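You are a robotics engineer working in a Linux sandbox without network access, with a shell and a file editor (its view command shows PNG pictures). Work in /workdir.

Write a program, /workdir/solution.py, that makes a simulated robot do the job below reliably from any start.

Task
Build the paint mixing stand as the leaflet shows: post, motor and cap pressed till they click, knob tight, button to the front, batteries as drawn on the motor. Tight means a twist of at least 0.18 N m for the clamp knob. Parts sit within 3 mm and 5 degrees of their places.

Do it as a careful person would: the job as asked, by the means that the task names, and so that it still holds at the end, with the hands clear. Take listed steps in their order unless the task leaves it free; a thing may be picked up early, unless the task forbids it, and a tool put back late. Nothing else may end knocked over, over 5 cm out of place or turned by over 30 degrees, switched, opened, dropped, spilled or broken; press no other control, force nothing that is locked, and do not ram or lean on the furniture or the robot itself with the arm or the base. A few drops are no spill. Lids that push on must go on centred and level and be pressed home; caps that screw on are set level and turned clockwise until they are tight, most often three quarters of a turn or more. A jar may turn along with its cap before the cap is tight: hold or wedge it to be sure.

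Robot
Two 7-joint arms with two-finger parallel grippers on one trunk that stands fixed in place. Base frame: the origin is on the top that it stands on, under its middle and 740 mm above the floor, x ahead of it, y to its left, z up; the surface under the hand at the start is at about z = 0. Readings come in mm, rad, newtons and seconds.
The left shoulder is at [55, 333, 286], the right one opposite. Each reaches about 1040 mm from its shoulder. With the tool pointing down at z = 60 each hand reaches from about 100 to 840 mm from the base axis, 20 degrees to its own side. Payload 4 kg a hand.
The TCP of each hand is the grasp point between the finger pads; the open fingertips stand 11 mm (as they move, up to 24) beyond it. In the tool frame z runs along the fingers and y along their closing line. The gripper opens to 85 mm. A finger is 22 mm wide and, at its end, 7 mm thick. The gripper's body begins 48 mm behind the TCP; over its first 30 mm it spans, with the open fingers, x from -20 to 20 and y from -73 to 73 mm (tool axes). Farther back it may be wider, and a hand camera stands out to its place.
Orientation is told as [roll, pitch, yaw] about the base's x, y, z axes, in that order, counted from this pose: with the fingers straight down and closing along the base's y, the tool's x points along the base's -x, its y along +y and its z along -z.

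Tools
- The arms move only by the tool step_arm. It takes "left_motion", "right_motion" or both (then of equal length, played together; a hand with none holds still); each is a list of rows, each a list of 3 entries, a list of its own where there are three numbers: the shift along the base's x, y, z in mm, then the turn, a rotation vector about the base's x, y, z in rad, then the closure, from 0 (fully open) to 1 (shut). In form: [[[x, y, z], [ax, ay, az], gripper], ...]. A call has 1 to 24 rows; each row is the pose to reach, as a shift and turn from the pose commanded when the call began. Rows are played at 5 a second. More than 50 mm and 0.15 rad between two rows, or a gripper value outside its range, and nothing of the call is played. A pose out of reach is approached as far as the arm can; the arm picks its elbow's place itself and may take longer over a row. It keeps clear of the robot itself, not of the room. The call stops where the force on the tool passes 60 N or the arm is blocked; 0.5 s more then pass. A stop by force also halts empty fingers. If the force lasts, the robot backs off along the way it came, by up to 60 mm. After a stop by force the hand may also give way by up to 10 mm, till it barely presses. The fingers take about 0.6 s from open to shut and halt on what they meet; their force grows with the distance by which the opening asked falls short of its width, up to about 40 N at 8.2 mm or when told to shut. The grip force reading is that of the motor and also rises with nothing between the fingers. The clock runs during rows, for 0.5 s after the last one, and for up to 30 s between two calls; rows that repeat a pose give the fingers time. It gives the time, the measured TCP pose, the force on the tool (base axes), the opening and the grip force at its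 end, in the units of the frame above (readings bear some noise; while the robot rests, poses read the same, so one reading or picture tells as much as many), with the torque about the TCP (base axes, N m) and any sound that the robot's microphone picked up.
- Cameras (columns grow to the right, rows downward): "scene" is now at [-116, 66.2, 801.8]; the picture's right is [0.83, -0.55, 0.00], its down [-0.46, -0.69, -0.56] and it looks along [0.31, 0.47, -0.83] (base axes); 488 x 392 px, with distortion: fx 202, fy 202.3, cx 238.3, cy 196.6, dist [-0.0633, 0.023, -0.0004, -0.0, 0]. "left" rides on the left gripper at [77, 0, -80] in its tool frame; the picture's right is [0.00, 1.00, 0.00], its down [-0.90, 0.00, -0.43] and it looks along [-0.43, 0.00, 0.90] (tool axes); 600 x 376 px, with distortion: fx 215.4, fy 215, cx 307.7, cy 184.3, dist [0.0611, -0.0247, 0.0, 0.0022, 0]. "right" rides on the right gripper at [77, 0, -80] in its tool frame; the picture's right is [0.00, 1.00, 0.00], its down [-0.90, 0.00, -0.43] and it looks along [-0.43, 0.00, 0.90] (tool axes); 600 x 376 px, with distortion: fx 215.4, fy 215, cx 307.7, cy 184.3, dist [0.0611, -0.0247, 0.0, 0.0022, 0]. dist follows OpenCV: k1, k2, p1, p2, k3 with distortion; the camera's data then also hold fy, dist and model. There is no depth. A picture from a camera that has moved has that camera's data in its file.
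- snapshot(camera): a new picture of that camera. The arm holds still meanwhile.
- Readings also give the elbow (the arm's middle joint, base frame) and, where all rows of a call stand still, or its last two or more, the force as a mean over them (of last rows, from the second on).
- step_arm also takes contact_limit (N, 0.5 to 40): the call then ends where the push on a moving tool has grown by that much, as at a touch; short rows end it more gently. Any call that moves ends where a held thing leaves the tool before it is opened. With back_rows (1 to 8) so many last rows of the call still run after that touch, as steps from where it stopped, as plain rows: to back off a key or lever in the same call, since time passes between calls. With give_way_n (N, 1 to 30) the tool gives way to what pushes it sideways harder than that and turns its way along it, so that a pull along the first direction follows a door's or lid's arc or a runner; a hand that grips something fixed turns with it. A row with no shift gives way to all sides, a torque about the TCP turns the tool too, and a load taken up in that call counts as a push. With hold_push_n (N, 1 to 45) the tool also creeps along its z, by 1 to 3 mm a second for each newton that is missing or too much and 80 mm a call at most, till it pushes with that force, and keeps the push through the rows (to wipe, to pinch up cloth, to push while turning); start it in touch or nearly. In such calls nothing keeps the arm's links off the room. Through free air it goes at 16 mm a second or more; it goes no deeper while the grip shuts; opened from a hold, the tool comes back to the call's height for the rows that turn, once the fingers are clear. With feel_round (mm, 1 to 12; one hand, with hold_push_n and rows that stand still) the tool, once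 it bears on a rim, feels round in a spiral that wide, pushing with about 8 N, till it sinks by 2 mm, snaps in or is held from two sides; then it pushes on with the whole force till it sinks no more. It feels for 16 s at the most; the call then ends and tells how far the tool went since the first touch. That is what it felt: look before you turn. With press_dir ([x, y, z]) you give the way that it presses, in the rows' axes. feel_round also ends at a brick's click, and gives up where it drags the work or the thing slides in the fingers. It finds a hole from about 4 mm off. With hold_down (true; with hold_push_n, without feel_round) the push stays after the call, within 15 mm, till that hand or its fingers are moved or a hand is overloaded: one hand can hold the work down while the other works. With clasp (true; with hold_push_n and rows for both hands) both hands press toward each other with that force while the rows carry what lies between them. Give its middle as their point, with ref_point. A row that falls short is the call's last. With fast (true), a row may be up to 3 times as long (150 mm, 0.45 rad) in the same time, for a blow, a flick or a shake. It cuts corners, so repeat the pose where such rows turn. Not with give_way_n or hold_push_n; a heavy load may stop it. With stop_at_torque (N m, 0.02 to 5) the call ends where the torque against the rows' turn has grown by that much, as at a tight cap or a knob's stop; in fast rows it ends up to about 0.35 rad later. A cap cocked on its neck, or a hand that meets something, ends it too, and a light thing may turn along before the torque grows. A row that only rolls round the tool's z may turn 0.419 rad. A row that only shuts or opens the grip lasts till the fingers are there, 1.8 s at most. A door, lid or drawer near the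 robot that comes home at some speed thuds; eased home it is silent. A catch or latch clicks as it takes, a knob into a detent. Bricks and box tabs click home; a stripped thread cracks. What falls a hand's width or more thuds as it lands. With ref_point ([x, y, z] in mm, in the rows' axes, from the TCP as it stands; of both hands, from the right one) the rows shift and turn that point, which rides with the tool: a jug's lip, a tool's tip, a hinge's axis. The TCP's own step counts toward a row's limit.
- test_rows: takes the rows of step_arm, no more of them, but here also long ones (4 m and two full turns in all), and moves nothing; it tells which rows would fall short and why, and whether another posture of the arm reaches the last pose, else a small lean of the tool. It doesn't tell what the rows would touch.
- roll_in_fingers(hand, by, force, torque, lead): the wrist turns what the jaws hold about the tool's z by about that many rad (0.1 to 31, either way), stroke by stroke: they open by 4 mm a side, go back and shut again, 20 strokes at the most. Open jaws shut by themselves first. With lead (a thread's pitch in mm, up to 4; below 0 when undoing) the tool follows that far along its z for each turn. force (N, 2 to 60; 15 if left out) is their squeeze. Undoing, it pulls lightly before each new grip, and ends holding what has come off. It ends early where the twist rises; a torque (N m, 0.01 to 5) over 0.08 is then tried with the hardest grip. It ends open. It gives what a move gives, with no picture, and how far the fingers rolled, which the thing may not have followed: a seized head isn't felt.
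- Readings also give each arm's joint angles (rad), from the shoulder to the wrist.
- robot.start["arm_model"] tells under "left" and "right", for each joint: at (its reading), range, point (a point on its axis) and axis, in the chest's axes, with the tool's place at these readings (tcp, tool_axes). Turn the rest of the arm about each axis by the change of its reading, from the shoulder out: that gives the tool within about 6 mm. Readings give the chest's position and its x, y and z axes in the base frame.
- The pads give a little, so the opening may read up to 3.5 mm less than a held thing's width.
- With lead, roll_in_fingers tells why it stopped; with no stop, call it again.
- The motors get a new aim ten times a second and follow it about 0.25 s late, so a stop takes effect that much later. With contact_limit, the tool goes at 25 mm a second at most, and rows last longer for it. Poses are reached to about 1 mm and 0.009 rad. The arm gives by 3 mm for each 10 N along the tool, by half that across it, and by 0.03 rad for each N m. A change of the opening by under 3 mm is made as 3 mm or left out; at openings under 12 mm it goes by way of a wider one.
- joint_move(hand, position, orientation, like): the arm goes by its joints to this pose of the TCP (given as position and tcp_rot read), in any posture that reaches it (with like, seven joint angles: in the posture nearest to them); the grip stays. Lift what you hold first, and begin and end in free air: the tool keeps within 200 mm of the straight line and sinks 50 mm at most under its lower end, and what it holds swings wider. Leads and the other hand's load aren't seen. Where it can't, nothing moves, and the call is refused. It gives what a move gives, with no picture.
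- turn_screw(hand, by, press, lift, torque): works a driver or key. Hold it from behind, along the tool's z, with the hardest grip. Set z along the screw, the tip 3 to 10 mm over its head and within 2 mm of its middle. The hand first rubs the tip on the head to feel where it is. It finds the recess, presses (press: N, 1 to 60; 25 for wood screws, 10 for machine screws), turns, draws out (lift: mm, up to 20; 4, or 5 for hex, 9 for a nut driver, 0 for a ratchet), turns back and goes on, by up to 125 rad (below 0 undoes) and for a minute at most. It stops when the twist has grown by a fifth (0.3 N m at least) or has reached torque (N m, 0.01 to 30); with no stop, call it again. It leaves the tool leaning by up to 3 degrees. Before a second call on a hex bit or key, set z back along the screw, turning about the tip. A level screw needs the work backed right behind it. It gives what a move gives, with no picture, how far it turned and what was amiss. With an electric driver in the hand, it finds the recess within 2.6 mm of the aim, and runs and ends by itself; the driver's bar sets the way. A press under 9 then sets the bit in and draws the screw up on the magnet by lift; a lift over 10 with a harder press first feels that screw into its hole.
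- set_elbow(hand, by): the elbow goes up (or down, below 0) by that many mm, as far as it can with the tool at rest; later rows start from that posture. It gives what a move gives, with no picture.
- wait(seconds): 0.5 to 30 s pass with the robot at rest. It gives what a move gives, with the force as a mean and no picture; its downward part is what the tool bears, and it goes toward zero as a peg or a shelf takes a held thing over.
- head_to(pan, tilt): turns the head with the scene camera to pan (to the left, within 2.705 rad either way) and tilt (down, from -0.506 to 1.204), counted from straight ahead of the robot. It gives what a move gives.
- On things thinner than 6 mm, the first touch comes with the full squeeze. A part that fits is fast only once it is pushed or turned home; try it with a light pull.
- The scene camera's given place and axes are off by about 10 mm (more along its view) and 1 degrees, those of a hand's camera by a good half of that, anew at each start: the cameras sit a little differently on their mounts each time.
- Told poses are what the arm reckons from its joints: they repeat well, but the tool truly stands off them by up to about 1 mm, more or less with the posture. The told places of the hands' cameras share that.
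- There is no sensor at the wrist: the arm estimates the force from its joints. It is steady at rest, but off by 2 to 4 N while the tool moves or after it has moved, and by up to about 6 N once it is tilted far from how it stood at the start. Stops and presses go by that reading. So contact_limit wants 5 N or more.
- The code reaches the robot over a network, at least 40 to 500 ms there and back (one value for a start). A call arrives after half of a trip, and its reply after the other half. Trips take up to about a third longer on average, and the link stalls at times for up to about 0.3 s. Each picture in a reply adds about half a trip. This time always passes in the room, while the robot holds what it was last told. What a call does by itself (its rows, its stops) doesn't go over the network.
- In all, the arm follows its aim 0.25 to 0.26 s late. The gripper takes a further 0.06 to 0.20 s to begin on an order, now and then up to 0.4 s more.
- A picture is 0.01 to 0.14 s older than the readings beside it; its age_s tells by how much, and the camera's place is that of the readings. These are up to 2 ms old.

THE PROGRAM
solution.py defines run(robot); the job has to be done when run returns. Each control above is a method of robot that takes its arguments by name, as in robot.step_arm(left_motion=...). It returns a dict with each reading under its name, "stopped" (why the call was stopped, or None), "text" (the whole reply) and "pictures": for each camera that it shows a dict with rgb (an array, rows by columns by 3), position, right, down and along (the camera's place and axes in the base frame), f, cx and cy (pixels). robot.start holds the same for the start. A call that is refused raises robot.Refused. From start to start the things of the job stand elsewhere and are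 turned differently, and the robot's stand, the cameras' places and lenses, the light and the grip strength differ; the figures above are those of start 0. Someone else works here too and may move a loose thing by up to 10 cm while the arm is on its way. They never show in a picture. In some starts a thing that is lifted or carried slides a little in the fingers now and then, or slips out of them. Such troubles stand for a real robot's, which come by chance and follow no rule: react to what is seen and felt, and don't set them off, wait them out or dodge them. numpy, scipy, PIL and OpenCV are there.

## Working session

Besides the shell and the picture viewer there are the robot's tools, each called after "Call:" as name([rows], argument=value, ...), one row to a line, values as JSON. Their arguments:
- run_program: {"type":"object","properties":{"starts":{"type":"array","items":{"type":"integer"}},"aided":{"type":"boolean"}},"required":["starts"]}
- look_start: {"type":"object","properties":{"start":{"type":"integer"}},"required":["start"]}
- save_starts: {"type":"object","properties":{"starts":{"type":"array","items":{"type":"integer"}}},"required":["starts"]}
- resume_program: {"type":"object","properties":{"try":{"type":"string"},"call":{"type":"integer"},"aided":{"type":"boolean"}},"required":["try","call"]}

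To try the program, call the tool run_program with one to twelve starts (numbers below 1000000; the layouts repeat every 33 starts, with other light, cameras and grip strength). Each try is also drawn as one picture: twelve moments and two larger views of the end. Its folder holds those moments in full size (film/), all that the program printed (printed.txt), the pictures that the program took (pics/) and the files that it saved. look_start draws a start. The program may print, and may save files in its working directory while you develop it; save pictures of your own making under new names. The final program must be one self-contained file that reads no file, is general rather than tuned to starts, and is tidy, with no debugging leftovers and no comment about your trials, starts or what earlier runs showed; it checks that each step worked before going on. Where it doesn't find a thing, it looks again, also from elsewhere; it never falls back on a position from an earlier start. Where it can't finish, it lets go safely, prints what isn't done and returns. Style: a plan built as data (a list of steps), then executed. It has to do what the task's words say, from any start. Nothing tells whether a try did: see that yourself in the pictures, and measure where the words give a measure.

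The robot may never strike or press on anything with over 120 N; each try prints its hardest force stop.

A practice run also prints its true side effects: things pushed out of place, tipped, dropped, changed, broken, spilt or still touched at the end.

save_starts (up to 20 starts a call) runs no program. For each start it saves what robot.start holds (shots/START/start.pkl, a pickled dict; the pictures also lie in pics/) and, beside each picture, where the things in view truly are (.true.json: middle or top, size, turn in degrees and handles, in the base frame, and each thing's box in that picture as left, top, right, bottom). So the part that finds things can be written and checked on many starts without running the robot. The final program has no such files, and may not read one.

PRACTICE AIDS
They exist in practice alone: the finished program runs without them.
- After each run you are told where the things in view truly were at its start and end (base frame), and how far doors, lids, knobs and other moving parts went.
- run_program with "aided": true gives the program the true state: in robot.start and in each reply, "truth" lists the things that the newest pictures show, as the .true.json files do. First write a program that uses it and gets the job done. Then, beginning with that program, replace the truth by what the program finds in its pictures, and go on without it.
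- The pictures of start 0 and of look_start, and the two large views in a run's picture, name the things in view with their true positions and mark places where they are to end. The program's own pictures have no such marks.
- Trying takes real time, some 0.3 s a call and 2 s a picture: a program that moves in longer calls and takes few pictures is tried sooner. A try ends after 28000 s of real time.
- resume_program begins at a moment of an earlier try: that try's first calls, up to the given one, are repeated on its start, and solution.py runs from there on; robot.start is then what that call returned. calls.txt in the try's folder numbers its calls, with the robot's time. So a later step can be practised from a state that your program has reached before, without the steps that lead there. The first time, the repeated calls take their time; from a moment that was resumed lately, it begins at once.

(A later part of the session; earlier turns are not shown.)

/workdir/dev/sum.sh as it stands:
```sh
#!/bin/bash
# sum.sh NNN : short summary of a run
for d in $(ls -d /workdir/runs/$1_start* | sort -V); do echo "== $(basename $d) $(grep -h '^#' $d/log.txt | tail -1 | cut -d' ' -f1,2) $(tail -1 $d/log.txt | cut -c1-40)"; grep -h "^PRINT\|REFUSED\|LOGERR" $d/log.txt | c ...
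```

```bash
cd /workdir && dev/sum.sh 025 && awk '/CHECKPOINT arm/{p=1} p' runs/025_start59/log.txt | cut -c1-260 | head -150
```

```text
== 025_start54 #380 t880 END cpu 78 rss 247
1 The paint mixing stand is built.
== 025_start56 #350 t963 END cpu 71 rss 240
1 The paint mixing stand is built.
== 025_start59 #830 t1837 END cpu 235 rss 280
1 arm: the arm stays 7.4 mm over its seat
1 arm: the arm does not find its way in
1 arm: a move was stopped: stopped in row 3 (right hand): the held thing left the tool; the commanded pose is now the measured
1 arm: the arm has slipped out
3 arm: the arm is not to be seen
1 Not done: arm, knob, whisk, motor, left battery, right battery, cap
== 025_start60 #607 t1587 END cpu 249 rss 279
1 motor: a move was stopped: stopped in row 6 (left hand): the held thing left the tool; the commanded pose is now the measure
2 motor: there is no way to bring the motor to its place
1 The paint mixing stand is built.
== 025_start61 #408 t1186 END cpu 106 rss 247
1 The paint mixing stand is built.
== 025_start62 #332 t850 END cpu 77 rss 240
1 The paint mixing stand is built.
CHECKPOINT arm 107 cpu 39
PLAN arm  r15/15:3.0 0s
#108 t268 step_ l 3  [295.3  85.7 197.6] [  -0.1   -0.1 -149.7] F [ 0.3 -1.1 -1.6] w 71.3 0.2
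#109 t272 step_ l 20  [149.7 689.6 390.2] [  0.1   0.  -22.6] F [ 1.2 -0.4 -1.2] w 85.1 0.0
#110 t275 joint l   [149.8 689.6 390. ] [  0.   -0.1 -22.5] F [ 0.   0.1 -0.4] w 85.1 0.1
#111 t279 step_ r 14  [ 490.  -149.2  291. ] [ -3.6  -7.5 135.3] F [-0.3 -1.3  0.6] w 56.4 0.1
#112 t283 step_ r 18  [140.1 194.1 101. ] [  0.  -14.9 164.4] F [ 1.4 -0.7  0.6] w 55.9 0.1
#113 t286 joint r   [140.4 194.4 101. ] [  0.1 -15.1 164.7] F [1.2 0.1 0.2] w 56.4 0.0
  [34] SEE arm [115.7 200.7  10.2] y-15.1 l0.0 0.68/146 0.66/146 TRUE [116.0, 201.0, 10.0] -16.0 0 0.0
#115 t288 step_ r 3 {'contact_limit': 9} [128.5 197.   57.3] [ -0.2 -14.8 164.8] F [0.8 0.  1.3] w 56.4 0.0
  [35] SEE arm [115.9 201.6  10.2] y-16.0 l0.0 0.64/188 0.64/188 TRUE [116.0, 201.0, 10.0] -16.0 0 0.0
#117 t291 step_ r 3 {'contact_limit': 9} [121.5 200.1  28.2] [ -0.1 -14.7 163.8] F [0.  0.2 0. ] w 56.4 0.0
#118 t292 step_ r 2  [121.4 200.1  28. ] [ -0.1 -14.8 163.7] F [0.2 0.4 0.4] w 42.1 43.3
#119 t294 step_ r 3  [121.6 199.5  58.6] [ -0.2 -14.7 163.8] F [-0.1 -0.2 -0.3] w 42.1 43.8
  [36] HELD arm [116.5 200.9  40.7] y-16.0 l0.4 0.65 0.65 0.30 0.65 0.65 slid [ 0.3  0.2 -0.4] [ 0.1 -0.2 -0.3] TRUE [117.0, 200.0, 41.0] -16.0 0 31.0
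#121 t299 step_ r 20  [295.6 129.1 196.4] [  0.1 -15.   89.4] F [-0.4  0.   0.3] w 42.1 43.9
#122 t300 step_ r 3  [295.5 128.9 217.3] [  0.1 -14.9  89.4] F [ 1.2  0.6 -0.5] w 42.1 43.5
#123 t302 step_ r 4  [255.7 130.3 217.9] [  0.1 -15.   89.5] F [ 1.  -0.2  0.6] w 42.1 43.9
  [37] HELD arm [255.4 135.8 200. ] y-90.1 l0.3 0.75 0.75 0.59 0.75 0.75 slid [ 0.3  0.3 -0.3] [-0.2 -0.3 -0.4] TRUE [256.0, 135.0, 200.0] -90.0 0 189.0
#125 t304 step_ r 6  [336.1 129.1 217.6] [  0.2 -14.9  89.4] F [ 0.1  0.3 -0.1] w 42.1 43.2
  [38] HELD arm [335.7 134.3 193.8] y-90.7 l0.7 0.30 0.79 0.78 0.30 0.79 slid [1.8 0.3 5.3] [-0.2  0.5  0.2] TRUE [336.0, 133.0, 193.0] -91.0 1 182.0
  [38] STAND 2 0.67 base [0.7 3.  0.3] l0.0/0 post [0.1 1.8 0.3] l0.3/0
#127 t307 step_ r 7  [295.6 130.3 194.5] [ -0.1 -15.4  90.5] F [ 0.7 -1.   0.3] w 42.1 43.1
  [39] HELD arm [295.2 135.8 170.6] y-89.6 l0.0 0.81 0.81 0.21 0.81 0.81 slid [1.8 0.3 5.5] [-0.   0.5  0.1] TRUE [296.0, 135.0, 171.0] -90.0 0 160.0
  [39] STAND 3 0.66 base [0.7 6.  0.2] l0.0/0 post [0.1 4.9 0.1] l0.3/0
#129 t309 step_ r 3  [295.5 134.  191.6] [ -0.1 -15.4  90.5] F [ 0.8 -1.  -0.6] w 42.1 43.7
#130 t312 step_ r 12 {'contact_limit': 6} [295.8 134.  175.5] [ -0.1 -15.8  90.6] F [-0.5 -0.2  1.1] w 42.1 44.4 stopped in row 11 (right
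  hold_on arm proud 13.3 off [0.5 0.1]
#131 t314 step_ r 5 {'hold_push_n': 7} [295.9 134.1 174.9] [ -0.2 -15.8  90.2] F [-1.3 -2.8  6. ] w 42.1 43.4
  hold_on arm proud 12.7 off [0.6 0.2]
#132 t315 step_ r 2  [295.4 134.  175.2] [  0.  -15.2  90.1] F [0.2 0.1 0.6] w 42.1 43.8
#133 t316 step_ r 4  [294.7 133.7 223.5] [  0.  -15.1  90.7] F [0.4 0.3 0.1] w 42.1 43.9
#134 t318 step_ r 4  [254.8 134.2 222.2] [  0.  -15.1  90.7] F [ 0.8 -0.7 -0.2] w 42.1 44.1
  [40] HELD arm [254.4 139.6 198.4] y-89.4 l0.8 0.77 0.76 0.77 0.77 0.77 slid [2.1 0.4 5.4] [-0.1 -0.6  0.1] TRUE [255.0, 139.0, 199.0] -89.0 1 188.0
#136 t320 step_ r 6  [335.6 134.8 222.6] [ -0.1 -15.7  90.3] F [1.  0.2 0. ] w 42.1 43.7
  [41] HELD arm [335.2 140.4 199. ] y-89.9 l1.3 0.78 0.78 0.78 0.78 0.78 slid [2.1 0.3 5.2] [-0.2 -0.6  0.2] TRUE [335.0, 140.0, 199.0] -90.0 1 187.0
  [41] STAND 2 0.64 base [0.8 5.8 0.3] l0.0/0 post [0.1 4.8 0.2] l0.3/0
#138 t323 step_ r 7  [295.  134.3 195.1] [ -0.1 -14.5  90.6] F [ 0.5 -0.3  0.9] w 42.1 43.6
  [42] HELD arm [294.6 139.4 171.2] y-89.5 l0.1 0.80 0.80 0.80 0.80 0.80 slid [2.1 0.4 5.4] [-0.  -0.6  0.1] TRUE [295.0, 139.0, 171.0] -89.0 0 161.0
  [42] STAND 3 0.62 base [0.7 5.9 0.3] l0.0/0 post [0.  4.9 0.3] l0.3/0
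#140 t325 step_ r 4  [295.7 134.2 177.5] [ -0.1 -14.4  90.2] F [ 0.1 -0.1  0.8] w 42.1 44.1
#141 t327 step_ r 6 {'contact_limit': 6} [295.8 134.6 175.3] [ -0.2 -14.9  90.1] F [ 0.8 -1.   1.8] w 42.1 43.7 stopped in row 6 (right 
  hold_on arm proud 13.1 off [0.5 0.3]
#142 t329 step_ r 5 {'hold_push_n': 7} [295.7 134.7 175.4] [  0.  -14.7  90.1] F [ 1.1 -2.3  6.2] w 42.1 43.8
  hold_on arm proud 13.2 off [0.3 0.3]
#143 t330 step_ r 2  [295.  134.1 175.6] [ -0.2 -14.3  90.6] F [ 0.7 -1.   2.3] w 42.1 44.1
#144 t332 step_ r 5 {'contact_limit': 6} [295.1 133.9 175.1] [ -0.2 -14.3  90.6] F [ 0.3 -1.1  3.5] w 42.1 44.2 stopped in row 5 (right 
  hold_on arm proud 12.8 off [-0.3 -0.7]
#145 t333 step_ r 5 {'hold_push_n': 7} [295.2 134.  174.9] [ -0.2 -14.6  90.6] F [-0.4 -2.3  5.8] w 42.1 43.9
  hold_on arm proud 12.7 off [-0.1 -0.5]
#146 t334 step_ r 2  [296.2 134.9 175.5] [  0.  -13.9  90.2] F [-0.3  0.   2.7] w 42.1 43.7
#147 t336 step_ r 5 {'contact_limit': 6} [295.8 134.6 175. ] [ -0.1 -14.2  90.3] F [-0.6  0.   2.2] w 42.1 43.5 stopped in row 5 (right 
  hold_on arm proud 12.7 off [ 0.4 -0.1]
#148 t338 step_ r 5 {'hold_push_n': 7} [295.6 134.5 174.5] [ -0.1 -14.4  90.2] F [-0.9 -3.1  5.7] w 42.1 44.0
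  hold_on arm proud 12.3 off [ 0.2 -0.1]
#149 t339 step_ r 2  [296.1 134.8 174.9] [  0.2 -14.   90.6] F [-0.3 -2.4  2.7] w 42.1 43.9
#150 t341 step_ r 4 {'contact_limit': 6} [295.6 134.6 174.4] [ -0.1 -14.2  90.4] F [-0.2 -2.6  0.8] w 42.1 43.6 stopped in row 4 (right 
  hold_on arm proud 12.1 off [ 0.2 -0.1]
#151 t342 step_ r 5 {'hold_push_n': 7} [296.  134.4 174.1] [  0.  -14.6  90.6] F [-1.9 -7.   6.3] w 42.1 44.0
  hold_on arm proud 11.9 off [ 0.5 -0.1]
#152 t343 step_ r 2  [295.4 134.5 174.3] [ -0.1 -14.1  89.8] F [ 0.7 -4.7  2.2] w 42.1 43.8
#153 t345 step_ r 4 {'contact_limit': 6} [295.9 134.2 173.8] [ -0.1 -14.6  90.5] F [ 0.7 -6.   5.9] w 42.1 43.8
#154 t346 step_ r 6 {'contact_limit': 6} [295.2 133.8 172.3] [ -0.1 -14.7  90.4] F [-0.5 -4.6  1.5] w 42.1 44.1 stopped in row 4 (right 
  hold_on arm proud 10.1 off [-0.2 -0.6]
#155 t348 step_ r 5 {'hold_push_n': 7} [295.1 133.8 171.2] [ -0.1 -14.8  90.3] F [-0.3 -8.3  6.4] w 42.1 44.3
  hold_on arm proud 9.0 off [-0.3 -0.6]
  enter arm proud 9.0 off [-0.3 -0.6]
#156 t350 step_ r 8 {'hold_push_n': 8} [295.1 133.7 171.1] [ -0.1 -15.   90.3] F [-0.3 -9.1  7.7] w 42.1 43.9
  hold_on arm proud 8.9 off [-0.3 -0.5]
#157 t353 step_ r 8 {'hold_push_n': 15} [295.1 133.7 167.4] [ -0.1 -14.9  90.4] F [ -1.4 -12.8  13.7] w 42.1 43.3
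  hold_on arm proud 5.2 off [-0.3 -0.6]
  [43] HELD arm [294.7 138.6 145.6] y-89.7 l9.8 0.27 0.27 0.39 0.28 0.78 slid [5.  0.4 3.7] [-0.1 -9.9  0.1] TRUE [295.0, 138.0, 145.0] -90.0 10 123.0
#159 t355 step_ r 7  [294.6 136.2 204.4] [ -0.1 -14.2  90.4] F [1.1 0.1 0.8] w 42.1 44.2
PRINT arm: the arm stays 7.4 mm over its seat
#160 t361 step_ r 17  [116.5 201.2  62.3] [  0.1  -5.2 164.3] F [ 0.4 -0.2 -0.4] w 41.6 43.9
  [44] HELD arm [115.1 201.2  36.4] y-16.5 l1.7 0.65 0.70 0.70 0.65 0.70 slid [4.6 0.6 7.2] [ 0.7 -8.1  0.7] TRUE [115.0, 201.0, 36.0] -17.0 2 24.0
#162 t363 step_ r 3 {'contact_limit': 8} [118.  202.   41.9] [  0.5  -7.1 164.9] F [0.3 0.2 1. ] w 41.6 44.1
#163 t365 step_ r 6 {'contact_limit': 5} [118.2 202.   36.5] [  0.6  -6.9 164.9] F [0.3 1.  2.3] w 41.6 43.7 stopped in row 6 (right 
#164 t366 step_ r 2  [118.1 202.   36.4] [  0.6  -6.9 164.9] F [0.1 0.9 1.9] w 56.4 0.1
#165 t368 step_ r 5  [127.2 199.9 111.3] [  0.5  -6.9 164.9] F [ 1.3 -0.1  2.3] w 56.4 0.0
  [45] SEE arm [115.7 201.7  10.2] y-15.6 l0.0 0.76/138 0.77/138 TRUE [116.0, 202.0, 10.0] -16.0 0 0.0
#167 t370 step_ r 4  [126.5 199.7 186.1] [  0.6  -6.9 164.9] F [0.5 1.1 0.6] w 56.4 0.0
#168 t372 step_ r 4  [168.3 171.6 276.3] [ -0.1 -14.  150.1] F [ 1.3 -0.8  1.5] w 85.1 0.0
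#170 t375 step_ r 10  [115.5  77.9 253.4] [  0.1 -28.   89.9] F [0.9 0.3 1.5] w 85.1 0.1
#172 t379 step_ r 14  [113.   96.7 260.6] [ -23.1   -0.8 -179.7] F [-1.2 -1.3  0. ] w 85.1 0.0
#173 t382 step_ r 14  [116.1 112.4 268. ] [ -0.2  18.  -89.7] F [ 0.2 -0.2  1.4] w 85.1 0.1
#175 t386 step_ r 15  [238.8 201.8 253.9] [   0.2  -27.8 -179.9] F [ 0.2 -0.5 -0.2] w 85.1 0.1
#177 t394 step_ r 15  [130.4 203.1 121.5] [   0.1  -28.1 -179.9] F [ 0.5 -0.2  1.3] w 85.1 0.0
#179 t398 step_ r 14  [115.6 187.  123. ] [ -0.2 -28.   90. ] F [0.5 0.2 0.6] w 85.1 0.0
#181 t403 step_ r 18  [114.3 161.9 192.3] [ -23.    -0.2 -179.8] F [ 0.5 -0.4  0.9] w 85.1 0.0
#182 t407 step_ r 18  [115.7 133.   99.2] [ -0.1  17.9 -90.2] F [-0.2  0.2  3.5] w 85.1 0.0
#184 t413 step_ r 22  [128.8 195.1 197.6] [ -0.2 -28.  149.9] F [ 2.  -0.4 -1.4] w 85.1 0.1
#185 t414 step_ r 4  [128.2 195.3 121.9] [  0. -28. 150.] F [ 2.1 -0.8 -0.1] w 85.1 0.1
WORLD base [295.7 129.9  24. ] y-89.7 l0.0 | leaflet [565.2 130.  131.3] y-90.1 l0.0 | holder [ 340.8 -105.5   74. ] y-102.6 l0.0 | motor [204.6 290.   51. ] y-115.4 l0.0 | beaker [296.   87.2  56.6] y-89.7 l0.1 | post [295.  189.9  86.1] y-89.7 l0.3 | cap [ 2
PLAN arm  r15/15:3.0 0s
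#187 t421 step_ r 5  [139.8 195.8 101.4] [  0.3 -15.  163.3] F [ 0.3 -0.4  1.2] w 56.4 0.1
  [54] SEE arm [115.7 202.   10.2] y-16.0 l0.0 0.70/145 0.70/145 TRUE [116.0, 202.0, 10.0] -16.0 0 0.0
#189 t424 step_ r 3 {'contact_limit': 9} [129.3 197.8  57.5] [  0.3 -15.  163.8] F [ 0.2 -0.8 -0.1] w 56.4 0.3
  [55] SEE arm [116.  202.   10.2] y-16.3 l0.0 0.68/186 0.68/186 TRUE [116.0, 202.0, 10.0] -16.0 0 0.0
#191 t426 step_ r 3 {'contact_limit': 9} [121.8 201.   28.6] [  0.3 -15.  163.8] F [ 1.2 -0.4  0.3] w 56.4 0.1
#192 t428 step_ r 2  [121.  200.4  28.1] [ -0.2 -15.3 163.9] F [ 0.4 -0.6  1.6] w 42.1 43.3
#193 t429 step_ r 3  [121.8 200.6  58.9] [  0.1 -14.9 163.8] F [ 0.2  0.2 -0.1] w 42.1 43.9
  [56] HELD arm [116.3 202.   40.8] y-16.2 l0.5 0.66 0.66 0.24 0.66 0.66 slid [-0.1  0.2 -0. ] [0.1 0.4 0. ] TRUE [116.0, 201.0, 41.0] -16.0 1 30.0
#195 t434 step_ r 20  [295.1 133.9 196.2] [ -0.1 -15.2  90.5] F [ 0.7 -0.3  0.3] w 42.1 43.8
#196 t436 step_ r 3  [295.2 134.2 217.3] [ -0.1 -15.2  90.6] F [ 1.  -1.7  0.5] w 42.1 43.9
#197 t437 step_ r 4  [255.1 133.2 217.4] [  0.1 -15.5  90.2] F [ 0.1 -0.9  0.6] w 42.1 43.2
  [57] HELD arm [254.7 139.2 199.4] y-89.6 l0.4 0.76 0.76 0.23 0.76 0.76 slid [-0.2  0.3 -0.1] [-0.2  0.2 -0.1] TRUE [255.0, 138.0, 199.0] -90.0 0 189.0
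#199 t440 step_ r 6  [335.4 133.6 217.9] [  0.1 -15.5  90.2] F [-0.1 -0.4  0.1] w 42.1 44.4
  [58] HELD arm [334.9 139.5 199.9] y-89.5 l0.5 0.78 0.78 0.24 0.78 0.78 slid [-0.1  0.3 -0.1] [-0.4  0.3 -0.1] TRUE [335.0, 139.0, 199.0] -90.0 0 189.0
  [58] STAND 2 0.66 base [0.7 3.4 0.4] l0.0/0 post [-0.   2.   0.3] l0.4/0
#201 t442 step_ r 7  [295.2 130.7 189.2] [ -0.5 -15.3  90.4] F [ 1.  -0.7  0.7] w 42.1 44.3
  [59] HELD arm [295.  136.6 171.2] y-89.6 l0.3 0.82 0.82 0.23 0.81 0.82 slid [-0.2  0.3 -0.1] [-0.2  0.2 -0.1] TRUE [295.0, 136.0, 171.0] -90.0 0 161.0
  [59] STAND 3 0.64 base [0.7 3.3 0.3] l0.0/0 post [-0.   1.9  0.3] l0.4/0
#203 t444 step_ r 3  [294.6 130.6 185.4] [ -0.1 -15.   90.2] F [ 1.2 -0.6 -0.2] w 42.1 43.9
#204 t447 step_ r 12 {'contact_limit': 6} [296.2 130.1 168.7] [ -0.2 -15.4  90.2] F [ 0.4 -0.6  2. ] w 42.1 44.0 stopped in row 12 (right
  hold_on arm proud 12.4 off [ 0.8 -0.3]
#205 t449 step_ r 5 {'hold_push_n': 7} [296.  129.9 168.2] [ -0.2 -15.7  90.2] F [ 0.1 -4.7  6.4] w 42.1 43.4
  hold_on arm proud 12.0 off [ 0.6 -0.4]
#206 t450 step_ r 2  [294.5 130.3 168.9] [  0.  -14.9  90. ] F [ 0.7 -2.2  1.5] w 42.1 43.9
#207 t452 step_ r 4  [295.6 131.7 217.9] [ -0.5 -15.1  90.3] F [0.8 0.1 0.3] w 42.1 44.0
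#208 t453 step_ r 4  [255.4 130.4 216.4] [ -0.4 -15.1  90.2] F [ 0.  -0.5  1.3] w 42.1 44.0
  [60] HELD arm [255.1 136.2 198.3] y-89.8 l0.2 0.80 0.80 0.23 0.80 0.80 slid [-0.2  0.3 -0.1] [-0.3  0.2 -0. ] TRUE [256.0, 136.0, 199.0] -90.0 0 188.0
#210 t456 step_ r 6  [335.4 131.  217. ] [ -0.4 -15.1  90.2] F [0.8 0.8 0.6] w 42.1 44.1
  [61] HELD arm [335.  136.8 199. ] y-89.7 l0.2 0.80 0.80 0.24 0.80 0.80 slid [-0.1  0.4 -0.1] [-0.5  0.3 -0.1] TRUE [335.0, 136.0, 199.0] -90.0 0 188.0
  [61] STAND 2 0.67 base [0.6 3.2 0.3] l0.0/0 post [0.1 1.8 0.3] l0.5/0
#212 t458 step_ r 7  [295.9 130.2 188.4] [ -0.4 -15.1  90.2] F [ 1.1 -0.3  1.1] w 42.1 44.3
  [62] HELD arm [295.6 136.  170.4] y-89.8 l0.3 0.80 0.80 0.23 0.80 0.80 slid [-0.1  0.3 -0.1] [-0.2  0.2 -0.1] TRUE [296.0, 135.0, 171.0] -90.0 0 160.0
  [62] STAND 3 0.66 base [0.7 5.8 0.3] l0.0/0 post [0.  4.7 0.2] l0.3/0
#214 t461 step_ r 4  [295.7 133.8 171. ] [ -0.2 -15.4  90.1] F [ 0.6 -0.6 -0.4] w 42.1 43.9
#215 t462 step_ r 5 {'contact_limit': 6} [295.6 133.8 169.7] [ -0.2 -15.5  90.2] F [ 1.  -0.7  1.2] w 42.1 44.3 stopped in row 5 (right 
  hold_on arm proud 13.4 off [0.3 0.4]
#216 t464 step_ r 5 {'hold_push_n': 7} [295.7 133.6 169.3] [ -0.2 -15.9  90.3] F [ 0.2 -2.9  5.9] w 42.1 43.9
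  hold_on arm proud 13.0 off [0.4 0.4]
#217 t465 step_ r 3  [294.8 132.6 170.6] [  0.  -14.7  90.2] F [0.8 1.2 2.1] w 42.1 43.9
#218 t467 step_ r 6 {'contact_limit': 6} [295.  132.1 170.7] [  0.  -14.6  90.1] F [ 0.2 -1.7  4. ] w 42.1 43.9 stopped in row 4 (right 
  hold_on arm proud 14.3 off [-0.4 -1.7]
#219 t469 step_ r 5 {'hold_push_n': 7} [295.  132.3 170.5] [ -0.1 -14.9  90.2] F [-0.1 -1.9  5.8] w 42.1 43.9
  hold_on arm proud 14.1 off [-0.3 -1.4]
#220 t470 step_ r 2  [295.  134.2 170.6] [  0.  -14.7  90.1] F [-0.3 -2.8  1. ] w 42.1 43.9
#221 t471 step_ r 5 {'contact_limit': 6} [295.5 134.1 170.1] [ -0.1 -15.1  90.2] F [ 0.8 -2.2  1. ] w 42.1 44.2 stopped in row 4 (right 
  hold_on arm proud 13.7 off [0.2 0.5]
#222 t473 step_ r 5 {'hold_push_n': 7} [295.5 133.9 169.9] [ -0.1 -15.5  90.2] F [ 0.1 -6.1  6.1] w 42.1 43.8
  hold_on arm proud 13.6 off [0.2 0.5]
#223 t474 step_ r 2  [295.1 134.  170.2] [ -0.3 -15.1  89.7] F [ 0.7 -1.8  1. ] w 42.1 43.7
#224 t476 step_ r 5 {'contact_limit': 6} [295.5 133.8 169.9] [ -0.2 -15.4  89.9] F [ 0.3 -1.6  1.8] w 42.1 43.6 stopped in row 4 (right 
  hold_on arm proud 13.6 off [0.3 0.4]
#225 t478 step_ r 5 {'hold_push_n': 7} [295.6 134.  170.1] [  0.  -15.2  90. ] F [ 0.2 -2.8  6.4] w 42.1 43.8
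  hold_on arm proud 13.7 off [0.2 0.5]
#226 t479 step_ r 2  [295.  133.5 170.2] [ -0.3 -14.9  90. ] F [ 1.7 -1.   2. ] w 42.1 43.9
#227 t480 step_ r 5 {'contact_limit': 6} [294.9 133.5 169.4] [ -0.2 -15.7  90.1] F [ 1.1 -1.4  0.9] w 42.1 44.2 stopped in row 5 (right 
```

```bash
cd /workdir && grep -n "STAND\|MOUNTS\|WORLD\|CHECKPOINT\|SITS" runs/025_start59/log.txt | cut -c1-250 | head -40; cat dev/sh.py; cat dev/off.py; cat src/i_see.py src/f_world.py
```

```text
36:WORLD base [295.  125.3  24. ] y-90.0 l0.0 | leaflet [565.2 130.  131.3] y-90.1 l0.0 | holder [ 340.8 -105.5   74. ] y-102.6 l0.0 | arm [116.4 201.   10.2] y-15.5 l0.0 | motor [204.6 290.   51. ] y-115.4 l0.0 | beaker [226.9 -39.5  39. ] y2.7 l0.0
37:MOUNTS [2.1 1.1 0.5 0.1 0.1 0. ] [ 2.4  2.   6.7  0.1 -0.2  0.4]
38:CHECKPOINT post 55 cpu 33
58:  [24] STAND 2 0.84 base [0.  0.8 0.1] l0.0/0
61:  [25] STAND 3 0.84 base [-0.   0.8  0.1] l0.0/0
75:  [26] SITS post 0.86/76 [-0.2 -0.1  0.1] [-3.3  0.1  0.2] TRUE [295.0, 185.0, 86.0] -90.0 0 18.0
76:CHECKPOINT beaker 84 cpu 36
93:  [31] STAND 2 0.69 base [0.8 0.7 0. ] l0.0/0 post [ 0.7 -0.3 -0.2] l0.1/0
96:  [32] STAND 3 0.71 base [0.5 0.9 0. ] l0.0/0 post [ 0.5 -0.1 -0.2] l0.2/0
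104:  [33] SITS beaker 0.86/57 [ 0.5 -0.   0.4] [ 0.3  0.3 -0.3] TRUE [296.0, 85.0, 57.0] 5.0 0 18.0
105:CHECKPOINT arm 107 cpu 39
126:  [38] STAND 2 0.67 base [0.7 3.  0.3] l0.0/0 post [0.1 1.8 0.3] l0.3/0
129:  [39] STAND 3 0.66 base [0.7 6.  0.2] l0.0/0 post [0.1 4.9 0.1] l0.3/0
141:  [41] STAND 2 0.64 base [0.8 5.8 0.3] l0.0/0 post [0.1 4.8 0.2] l0.3/0
144:  [42] STAND 3 0.62 base [0.7 5.9 0.3] l0.0/0 post [0.  4.9 0.3] l0.3/0
198:WORLD base [295.7 129.9  24. ] y-89.7 l0.0 | leaflet [565.2 130.  131.3] y-90.1 l0.0 | holder [ 340.8 -105.5   74. ] y-102.6 l0.0 | motor [204.6 290.   51. ] y-115.4 l0.0 | beaker [296.   87.2  56.6] y-89.7 l0.1 | post [295.  189.9  86.1] y-89.7 
214:  [58] STAND 2 0.66 base [0.7 3.4 0.4] l0.0/0 post [-0.   2.   0.3] l0.4/0
217:  [59] STAND 3 0.64 base [0.7 3.3 0.3] l0.0/0 post [-0.   1.9  0.3] l0.4/0
229:  [61] STAND 2 0.67 base [0.6 3.2 0.3] l0.0/0 post [0.1 1.8 0.3] l0.5/0
232:  [62] STAND 3 0.66 base [0.7 5.8 0.3] l0.0/0 post [0.  4.7 0.2] l0.3/0
284:  [64] STAND 2 0.65 base [0.6 5.8 0.3] l0.0/0 post [-0.1  4.9  0.3] l0.3/0
287:  [65] STAND 3 0.63 base [0.5 6.  0.3] l0.0/0 post [-0.1  5.1  0.2] l0.3/0
461:WORLD base [295.5 130.   24. ] y-89.7 l0.0 | leaflet [565.2 130.  131.3] y-90.1 l0.0 | holder [ 340.8 -105.5   74. ] y-102.6 l0.0 | motor [204.6 290.   51. ] y-115.4 l0.0 | beaker [295.8  87.   56.8] y-89.7 l0.0 | post [294.9 190.1  86.1] y-89.8 
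487:WORLD base [295.5 130.   24. ] y-89.7 l0.0 | leaflet [565.2 130.  131.3] y-90.1 l0.0 | holder [ 340.8 -105.5   74. ] y-102.6 l0.0 | motor [204.6 290.   51. ] y-115.4 l0.0 | beaker [295.8  87.   56.8] y-89.7 l0.0 | post [294.9 190.1  86.1] y-89.8 
503:  [90] STAND 2 0.65 base [0.7 3.5 0.3] l0.0/0 post [0.  2.  0.3] l0.6/0
506:  [91] STAND 3 0.65 base [0.8 6.  0.3] l0.0/0 post [0.1 4.8 0.2] l0.3/0
518:  [93] STAND 2 0.65 base [1.  5.9 0.3] l0.0/0 post [0.2 4.8 0.3] l0.4/0
521:  [94] STAND 3 0.64 base [0.8 6.1 0.3] l0.0/0 post [0.1 5.  0.2] l0.3/0
573:  [96] STAND 2 0.65 base [0.9 3.6 0.3] l0.0/0 post [0.2 2.1 0.4] l0.6/0
576:  [97] STAND 3 0.64 base [0.8 3.4 0.3] l0.0/0 post [0.1 1.9 0.4] l0.6/0
593:  [100] STAND 3 0.48 0.48 base [ 0.3  1.7 -0.1] l0.0/0 post [ 0.1  0.9 -0. ] l0.4/0
594:  [100] SITS arm 0.23/377 [-1.6 -1.7 -0.8] [ 3.2 -2.4  3.1] TRUE [294.0, 135.0, 128.0] -86.0 30 82.0
595:  [100] SITS arm 0.23/419 [-1.6  1.1  8.3] [ 2.2 -2.3  1.3] TRUE [294.0, 135.0, 128.0] -86.0 30 82.0
596:  [100] SITS arm 0.24/441 [-1.4  1.1  8.8] [ 2.2 -2.7  1.2] TRUE [294.0, 135.0, 128.0] -86.0 30 82.0
597:  [100] SITS arm 0.24/419 [-1.4 -1.  11.7] [-0.2 -3.7  2.9] TRUE [294.0, 135.0, 128.0] -86.0 30 82.0
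598:  [100] SITS arm 0.26/439 [-1.6 -2.3 13.2] [ 1.2 -4.1  3.2] TRUE [294.0, 135.0, 128.0] -86.0 30 82.0
599:  [100] SITS arm 0.23/440 [-2.   1.1 22.9] [ 4.4 -4.1  4. ] TRUE [294.0, 135.0, 128.0] -86.0 30 82.0
600:  [100] SITS arm 0.23/438 [-2.6  1.  24. ] [2.  0.8 1.9] TRUE [294.0, 135.0, 128.0] -86.0 30 82.0
673:WORLD base [295.3 125.7  24. ] y-90.1 l0.0 | leaflet [565.2 130.  131.3] y-90.1 l0.0 | holder [ 340.8 -105.5   74. ] y-102.6 l0.0 | motor [204.6 290.   51. ] y-115.4 l0.0 | beaker [295.3  86.7  57.1] y-90.1 l0.2 | post [295.1 185.9  86.2] y-90.0 
679:  [149] STAND 3 0.52 base [0.1 0.9 0.3] l0.0/0 post [0.  0.1 0.2] l0.2/0
# sh.py run idx,idx cols scale [kinds to draw|-] [crop x0,y0,x1,y1]
exec(open('dev/off.py').read())
idx=eval('['+sys.argv[2]+']');ims=[]
for v in load(sys.argv[1],idx):
    names=sys.argv[5].split(',') if len(sys.argv)>5 else []
    L=v.d['load']
    items=[(t.kind.shape,t.pose) for t in v.things if (t.kind.name in names or 'all' in names) and not (L and L[0]==t.kind.name and not t.fitted)]
    if L and (L[0] in names or 'all' in names): items.append((KINDS[L[0]].shape,v.tool@L[1]))
    box=list(map(int,sys.argv[6].split(','))) if len(sys.argv)>6 else [0,0,600,376]
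    ims.append(draw(v,items,k=float(sys.argv[4]),box=box,gain=1.2))
mont(ims,'dev/m.png',int(sys.argv[3]))
import os;os.environ['OMP_NUM_THREADS']=os.environ['OPENBLAS_NUM_THREADS']='1'
import sys,pickle,glob,json,time
sys.path[:0]=['dev']
from mont import mont
for f in sorted(glob.glob('/workdir/src/[a-y]_*.py')):
    exec(compile(open(f).read(),f,'exec'))
exec(open('dev/truth.py').read())
np.set_printoptions(suppress=True,linewidth=200,precision=2)
KINDS={k.name:k for k in [*NAMES.values(),LEAFLET]}
_st=pickle.load(open('shots/1/start.pkl','rb'))
CH={h:Chain(_st['arm_model'][h],pose(_st['chest position'])) for h in('left','right')}
RGB=True
def shots(run):
    d=sorted(glob.glob(f'runs/{run}'))[0]
    if os.path.exists(d+'/shots.pkl'): return pickle.load(open(d+'/shots.pkl','rb'))
    f=open(d+'/shots.bin','rb');out=[]
    while True:
        try: out.append(pickle.load(f))
        except EOFError: return out
def load(run,idx=None):
    V=[]
    for i,d in enumerate(shots(run)):
        if idx is not None and i not in idx: continue
        if d['rgb'].ndim<3: d['rgb']=cv2.imdecode(d['rgb'],1)
        h=d['hand'];sp=np.concatenate([CH[k].spheres(np.array(d['joints'][k]),k!=h) for k in CH])
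        v=View(d,h,d['tools'][h],d['widths'][h],sp);v.tag=f"{i}:{d['tag']}";v.n=i;v.truth=d.get('truth');v.d=d;v.rgb=d['rgb'].astype(np.float32) if RGB else None;V.append(v)
        v.things=[Thing(KINDS[k],T,f) for k,T,f in d['things']]
        if 'tables' in d:
            v.mount(d['mounts'][h],1.5)
            if h in d['tables']: sort_paints(v,d['tables'][h])
    return V
def truth_things(V):
    ts=list({(t['name'],tuple(t['centre'])):t for v in V for t in v.truth}.values())
    return [Thing(NAMES[t['name']],true_pose(t)) for t in ts if t['name'] in NAMES]
def draw(view,items,k=4,pad=15,box=None,gain=1.4,lines=True,size=None,screens=None,mask=False):
    pts=[];
    for shape,T in items:
        m=mark_edges(view,view.camera,shape,T,2,screens,spacing=2.5)
        if m is not None:
            uv=view.project(apply(T,m.points))[0];pts.append((uv,match(m,uv,0.8)[1]))
    if not pts and box is None: return np.zeros((10,10,3),np.uint8)
    if box is None:
        a=np.concatenate([p[0] for p in pts]);box=[*np.maximum(a.min(0)-pad,0).astype(int),*(a.max(0)+pad).astype(int)]
    im=view.rgb[:,:,::-1].copy()
    if mask: im[view.blocked,2]+=50
    im=im[box[1]:box[3],box[0]:box[2]]
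    if size: k=min(size/im.shape[0],size/im.shape[1])
    im=np.clip(255*(im/255.)**(1/gain),0,255).astype(np.uint8)
    im=cv2.resize(im,None,fx=k,fy=k,interpolation=cv2.INTER_CUBIC)
    if lines:
      for uv,t in pts:
        for p,q in zip((uv-box[:2]+0.5)*k-0.5,t): cv2.circle(im,(int(p[0]*16),int(p[1]*16)),14 if k>1.5 else 6,(0,255,255) if q>0.4 else (0,0,255),-1,cv2.LINE_AA,4)
    im=np.ascontiguousarray(im[::-1,::-1]);cv2.putText(im,getattr(view,'tag',''),(2,12),0,0.4,(255,255,255),1)
    return im
def vec(T): return np.r_[T[:3,3],np.degrees(Rotation.from_matrix(T[:3,:3]).as_rotvec())]
def fitdims(build,dims,free,T,views,sigma,reaches=(5,3,2,2),vs=0.25,per_view=None,screens=None):
    dims=dict(dims);nf=len(free);nv=len(views)
    x=np.zeros(nf+6+3*nv);sc=np.r_[[5]*nf,sigma[:3],np.radians(sigma[3:]),[vs]*(3*nv)];d0=dict(dims)
    def dd(x): return {**d0,**{k:d0[k]+x[i] for i,k in enumerate(free)}}
    def TT(x,j): return shift(*x[nf+6+3*j:nf+9+3*j])@(per_view[j] if per_view else np.eye(4))@T@nudge(x[nf:nf+6])
    for reach in reaches:
        sh=build(**dd(x));M=[mark_edges(v,v.camera,sh,TT(x,j),reach,screens) for j,v in enumerate(views)]
        dE=[(build(**dd(x+np.eye(len(x))[i]*1e-3)).ends-sh.ends)/1e-3 for i in range(nf)];xl=x.copy()
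        for spread in np.geomspace(0.7*reach,0.3*reach,5):
            H=np.diag(1/sc**2);g=-x/sc**2;sup=cnt=0
            for j,(v,m) in enumerate(zip(views,M)):
                if m is None: continue
                def f(x):
                    E=sh.ends[m.edge]+sum((x[i]-xl[i])*dE[i][m.edge] for i in range(nf))
                    return v.pixels(apply(inverse(v.camera)@TT(x,j),E[:,0]+m.along[:,None]*(E[:,1]-E[:,0])))
                uv=f(x);off,tr=match(m,uv,spread);J=np.zeros((len(uv),len(x)))
                for i in list(range(nf+6))+[nf+6+3*j+k for k in range(3)]:
                    d=np.zeros(len(x));d[i]=1e-4;J[:,i]=np.einsum('ij,ij->i',f(x+d)-uv,m.normal)/1e-4
                w=m.weight*tr/0.25;H+=J.T@(J*w[:,None]);g+=J.T@(w*off);sup+=m.weight@match(m,uv,0.8)[1];cnt+=m.weight.sum()
            x=x+np.linalg.solve(H,g)
    s=np.sqrt(np.diag(np.linalg.inv(H)))
    print(' '.join(f'{k}={dd(x)[k]:.2f}({s[i]:.2f})' for i,k in enumerate(free)),'support %.2f'%(sup/cnt))
    P=T@nudge(x[nf:nf+6]);print('  pose',P[:3,3],'yaw %.2f lean %.2f'%(heading(P),lean(P)))
    return dd(x),P,[TT(x,j) for j in range(nv)]
# ----------------------------------------------------------------------------
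# Seeing: measuring things whose place is roughly known
# ----------------------------------------------------------------------------

POSTURE_SIGMA = (0.35, 0.35, 0.35, 0.05, 0.05, 0.05)


def on_table(mm, degrees):
    return mm, mm, 0.4, 0.1, 0.1, degrees


def place_of(thing, sigma):
    """A thing's pose as an unknown, with sigma along and about the base's axes."""
    return Unknown(thing.pose, sigma, inverse(thing.pose) @ shift(*thing.middle))


def screens(view, thing, others):
    """The triangles of those other things that may stand in front of a thing."""
    eye, found = view.camera[:3, 3], [np.zeros((0, 3, 3))]
    sight = thing.middle - eye
    for other in others:
        share = np.clip((other.middle - eye) @ sight / (sight @ sight), 0, 1)
        apart = np.linalg.norm(eye + share * sight - other.middle)
        if other is not thing and apart < other.kind.radius + share * thing.kind.radius:
            found.append(apply(other.pose, other.kind.shape.triangles))
    return np.concatenate(found)


def best_guise(thing, views, things, start, reaches, carrier=np.eye(4)):
    """The pose, seen from the carrier, at which a thing fits best; the share of its edges shown there; their number."""
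    fits = []
    for shape in thing.kind.guises:
        place = copy.copy(start)
        sightings = [Sighting(view, shape, (place,), screens(view, thing, things), carrier=carrier) for view in views]
        support = adjust(sightings, reaches)
        fits.append((place.pose, support, sum(sighting.count for sighting in sightings)))
    return max(fits, key=lambda fit: fit[1])


def measure(thing, views, things, sigma, reaches):
    """The best fit of a thing that rests on the table."""
    T, support, count = best_guise(thing, views, things, place_of(thing, sigma), reaches)
    return flattened(T, thing.pose), support, count


def second_opinion(thing, views, things, support):
    """A thing's pose and support, or those of a clearly better fit beside it: like edges side by side mislead."""
    others = [other for other in things if other is not thing]
    level_axes = thing.pose[:3, :3].T[np.argsort(np.abs(thing.pose[2, :3]))[:2]] * (1, 1, 0)
    starts = [Thing(thing.kind, shift(*step * axis) @ thing.pose) for axis in level_axes for step in (-15, -8, 8, 15)]
    T, rival, _ = max((measure(start, views, others, on_table(3, 3), (7, 5, 3, 2, 2)) for start in starts),
                      key=lambda fit: fit[1])
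    return (T, rival) if rival > support + 0.1 else (thing.pose, support)


def measure_held(thing, grasp, view, things, sigma, reaches):
    """The best fit of a thing in the fingers: its pose in the tool frame, and the share of its edges shown."""
    return best_guise(thing, [view], things, Unknown(grasp, sigma, inverse(grasp)), reaches, view.tool)[:2]


def measure_stand(base, views, things, sigma, reaches):
    """The poses of the base and of all that is fitted on it, and the share of their edges that the views show."""
    places = {base: (place_of(base, sigma),)}

    def places_of(thing):
        if thing not in places:
            joint = thing.joint
            places[thing] = places_of(joint.parent) + (Unknown(joint.seat, joint.play, shift(*joint.pivot)),)
        return places[thing]

    sightings = []
    for view in views:
        shake = Unknown(np.eye(4), POSTURE_SIGMA)
        sightings += [Sighting(view, thing.kind.shape, places_of(thing), screens(view, thing, things), (shake,))
                      for thing in things if thing.fitted]
    support = adjust(sightings, reaches)
    footing = flattened(places[base][0].pose, base.pose)
    return {thing: chained(chain[1:], footing) for thing, chain in places.items()}, support


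def flattened(T, before):
    """Of a measured pose only the shift along the table and the turn about the vertical, from the pose before."""
    yaw = math.degrees(rotation_between(before, T)[2])
    return pose((*T[:2, 3], before[2, 3]), turn(Z, yaw)[:3, :3] @ before[:3, :3])


def height_over_seat(thing, views, things, heights=(0,)):
    """How far over its seat the views show a thing, tried from the heights given; infinite if it is not in line."""
    seat, pivot = thing.pose, thing.joint.pivot
    starts = [Unknown(raised(seat, height), (1.5, 1.5, 2.5, 2, 2, 2), shift(*pivot)) for height in heights]
    T, support, _ = max((best_guise(thing, views, things, start, (8, 5, 3, 2)) for start in starts), key=lambda fit: fit[1])
    off = apply(T, pivot) - apply(seat, pivot)
    agreed, asked = agreement(Thing(thing.kind, T), views, [other for other in things if other is not thing])
    shown = support > 0.36 and agreed + 1 > asked / 3
    return off[2] if shown and math.hypot(*off[:2]) < 3 and gap(T, seat)[1] < 6.5 else math.inf
# ----------------------------------------------------------------------------
# What stands on the table
# ----------------------------------------------------------------------------

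CELL = 10.0
GRID_LOW, GRID_HIGH = np.array([-80.0, -520.0]), np.array([720.0, 800.0])
TALLEST, NEAREST_WALL = 275.0, 645.0


@dataclass
class Joint:
    """How a fitted thing sits on its parent: at a seat, with some play (mm, degrees) about a pivot of its own."""
    parent: 'Thing'
    seat: np.ndarray
    pivot: np.ndarray
    play: tuple


@dataclass(eq=False)
class Thing:
    kind: Kind
    pose: np.ndarray
    fitted: bool = False
    joint: Joint = None

    @property
    def middle(self):
        return apply(self.pose, self.kind.middle)

    def hulls(self):
        return [apply(self.pose, solid.skin(10)) for solid in self.kind.solids]


class Clutter:
    """All that is not part of the kit: a height over each cell of the table, and the wall at its far edge."""

    def __init__(self, heights, bare):
        self.heights, self.bare = heights, bare
        rows = np.flatnonzero(ndimage.binary_opening(bare).any(1))
        self.wall = max(GRID_LOW[0] + CELL * (rows.max(initial=0) + 1), NEAREST_WALL)
        levels = (np.arange(45) + 0.5) * CELL
        filled = levels < heights[..., None]
        away = ndimage.distance_transform_edt(~filled) - 0.5 if filled.any() else np.full(filled.shape, 99.0)
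        self.field = (away * CELL).astype(np.float32)

    @staticmethod
    def cells():
        lines = [np.arange(low + CELL / 2, high, CELL) for low, high in zip(GRID_LOW, GRID_HIGH)]
        return np.stack(np.meshgrid(*lines, indexing='ij'), -1)

    @classmethod
    def unknown(cls):
        shape = cls.cells().shape[:2]
        return cls(np.full(shape, TALLEST), np.zeros(shape, bool))

    def distance(self, points):
        index = (points - np.r_[GRID_LOW, 0]) / CELL - 0.5
        above = np.maximum(points[:, 2] - CELL * self.field.shape[2], 0)
        away = ndimage.map_coordinates(self.field, index.T, order=1, mode='nearest') + above
        return np.minimum(away, self.wall - points[:, 0])


@dataclass
class World:
    things: list
    clutter: Clutter
    spheres: np.ndarray = field(default_factory=lambda: np.zeros((0, 4)))

    def without(self, *gone):
        return World([thing for thing in self.things if thing not in gone], self.clutter, self.spheres)

    def plus(self, *more):
        return World(self.things + list(more), self.clutter, self.spheres)

    def among(self, spheres):
        return World(self.things, self.clutter, spheres)

    def distance(self, points, enough, trunk=TRUNK + SHOULDERS):
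        """How far points are from everything, exact up to enough; the table's height is known best."""
        least = np.minimum(self.clutter.distance(points), 2.5 * points[:, 2])
        bodies = [(thing.middle, thing.kind.radius, thing.pose, thing.kind.solids) for thing in self.things]
        bodies += [(solid.pose[:3, 3], np.linalg.norm(solid.half), np.eye(4), [solid]) for solid in trunk]
        square = np.einsum('ij,ij->i', points, points)
        for middle, radius, T, solids in bodies:
            near = np.flatnonzero(square - 2 * points @ middle + middle @ middle < (radius + enough) ** 2)
            if len(near):
                least[near] = np.minimum(least[near], distance_to(solids, apply(inverse(T), points[near])))
        for *middle, radius in self.spheres:
            away = np.sqrt(np.maximum(square - 2 * points @ middle + np.dot(middle, middle), 0))
            least = np.minimum(least, away - radius)
        return least

    def free_spots(self, count):
        """Places on the bare table that lie farthest from all things, and apart from each other."""
        cells = Clutter.cells()
        room = ndimage.distance_transform_edt(self.clutter.bare) * CELL
        points = np.c_[cells.reshape(-1, 2), np.zeros(room.size)]
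        for thing in self.things:
            outline = apply(thing.pose, thing.kind.skin)[::3, :2]
            room = np.minimum(room, cKDTree(outline).query(points[:, :2])[0].reshape(room.shape))
        room = np.minimum(room, distance_to(TRUNK, points + 20 * Z).reshape(room.shape) - 25)
        merit = np.where(room > 38, np.minimum(room, 100) - 0.15 * np.abs(cells[..., 0] - 270), -np.inf)
        merit[(cells[..., 0] < 130) | (cells[..., 0] > 480) | (cells[..., 1] < -220)] = -np.inf
        spots = []
        while len(spots) < count and np.isfinite(merit.max()):
            best = np.unravel_index(np.argmax(merit), merit.shape)
            spots.append(cells[best])
            merit[np.linalg.norm(cells - cells[best], axis=-1) < 70] = -np.inf
        return spots
```

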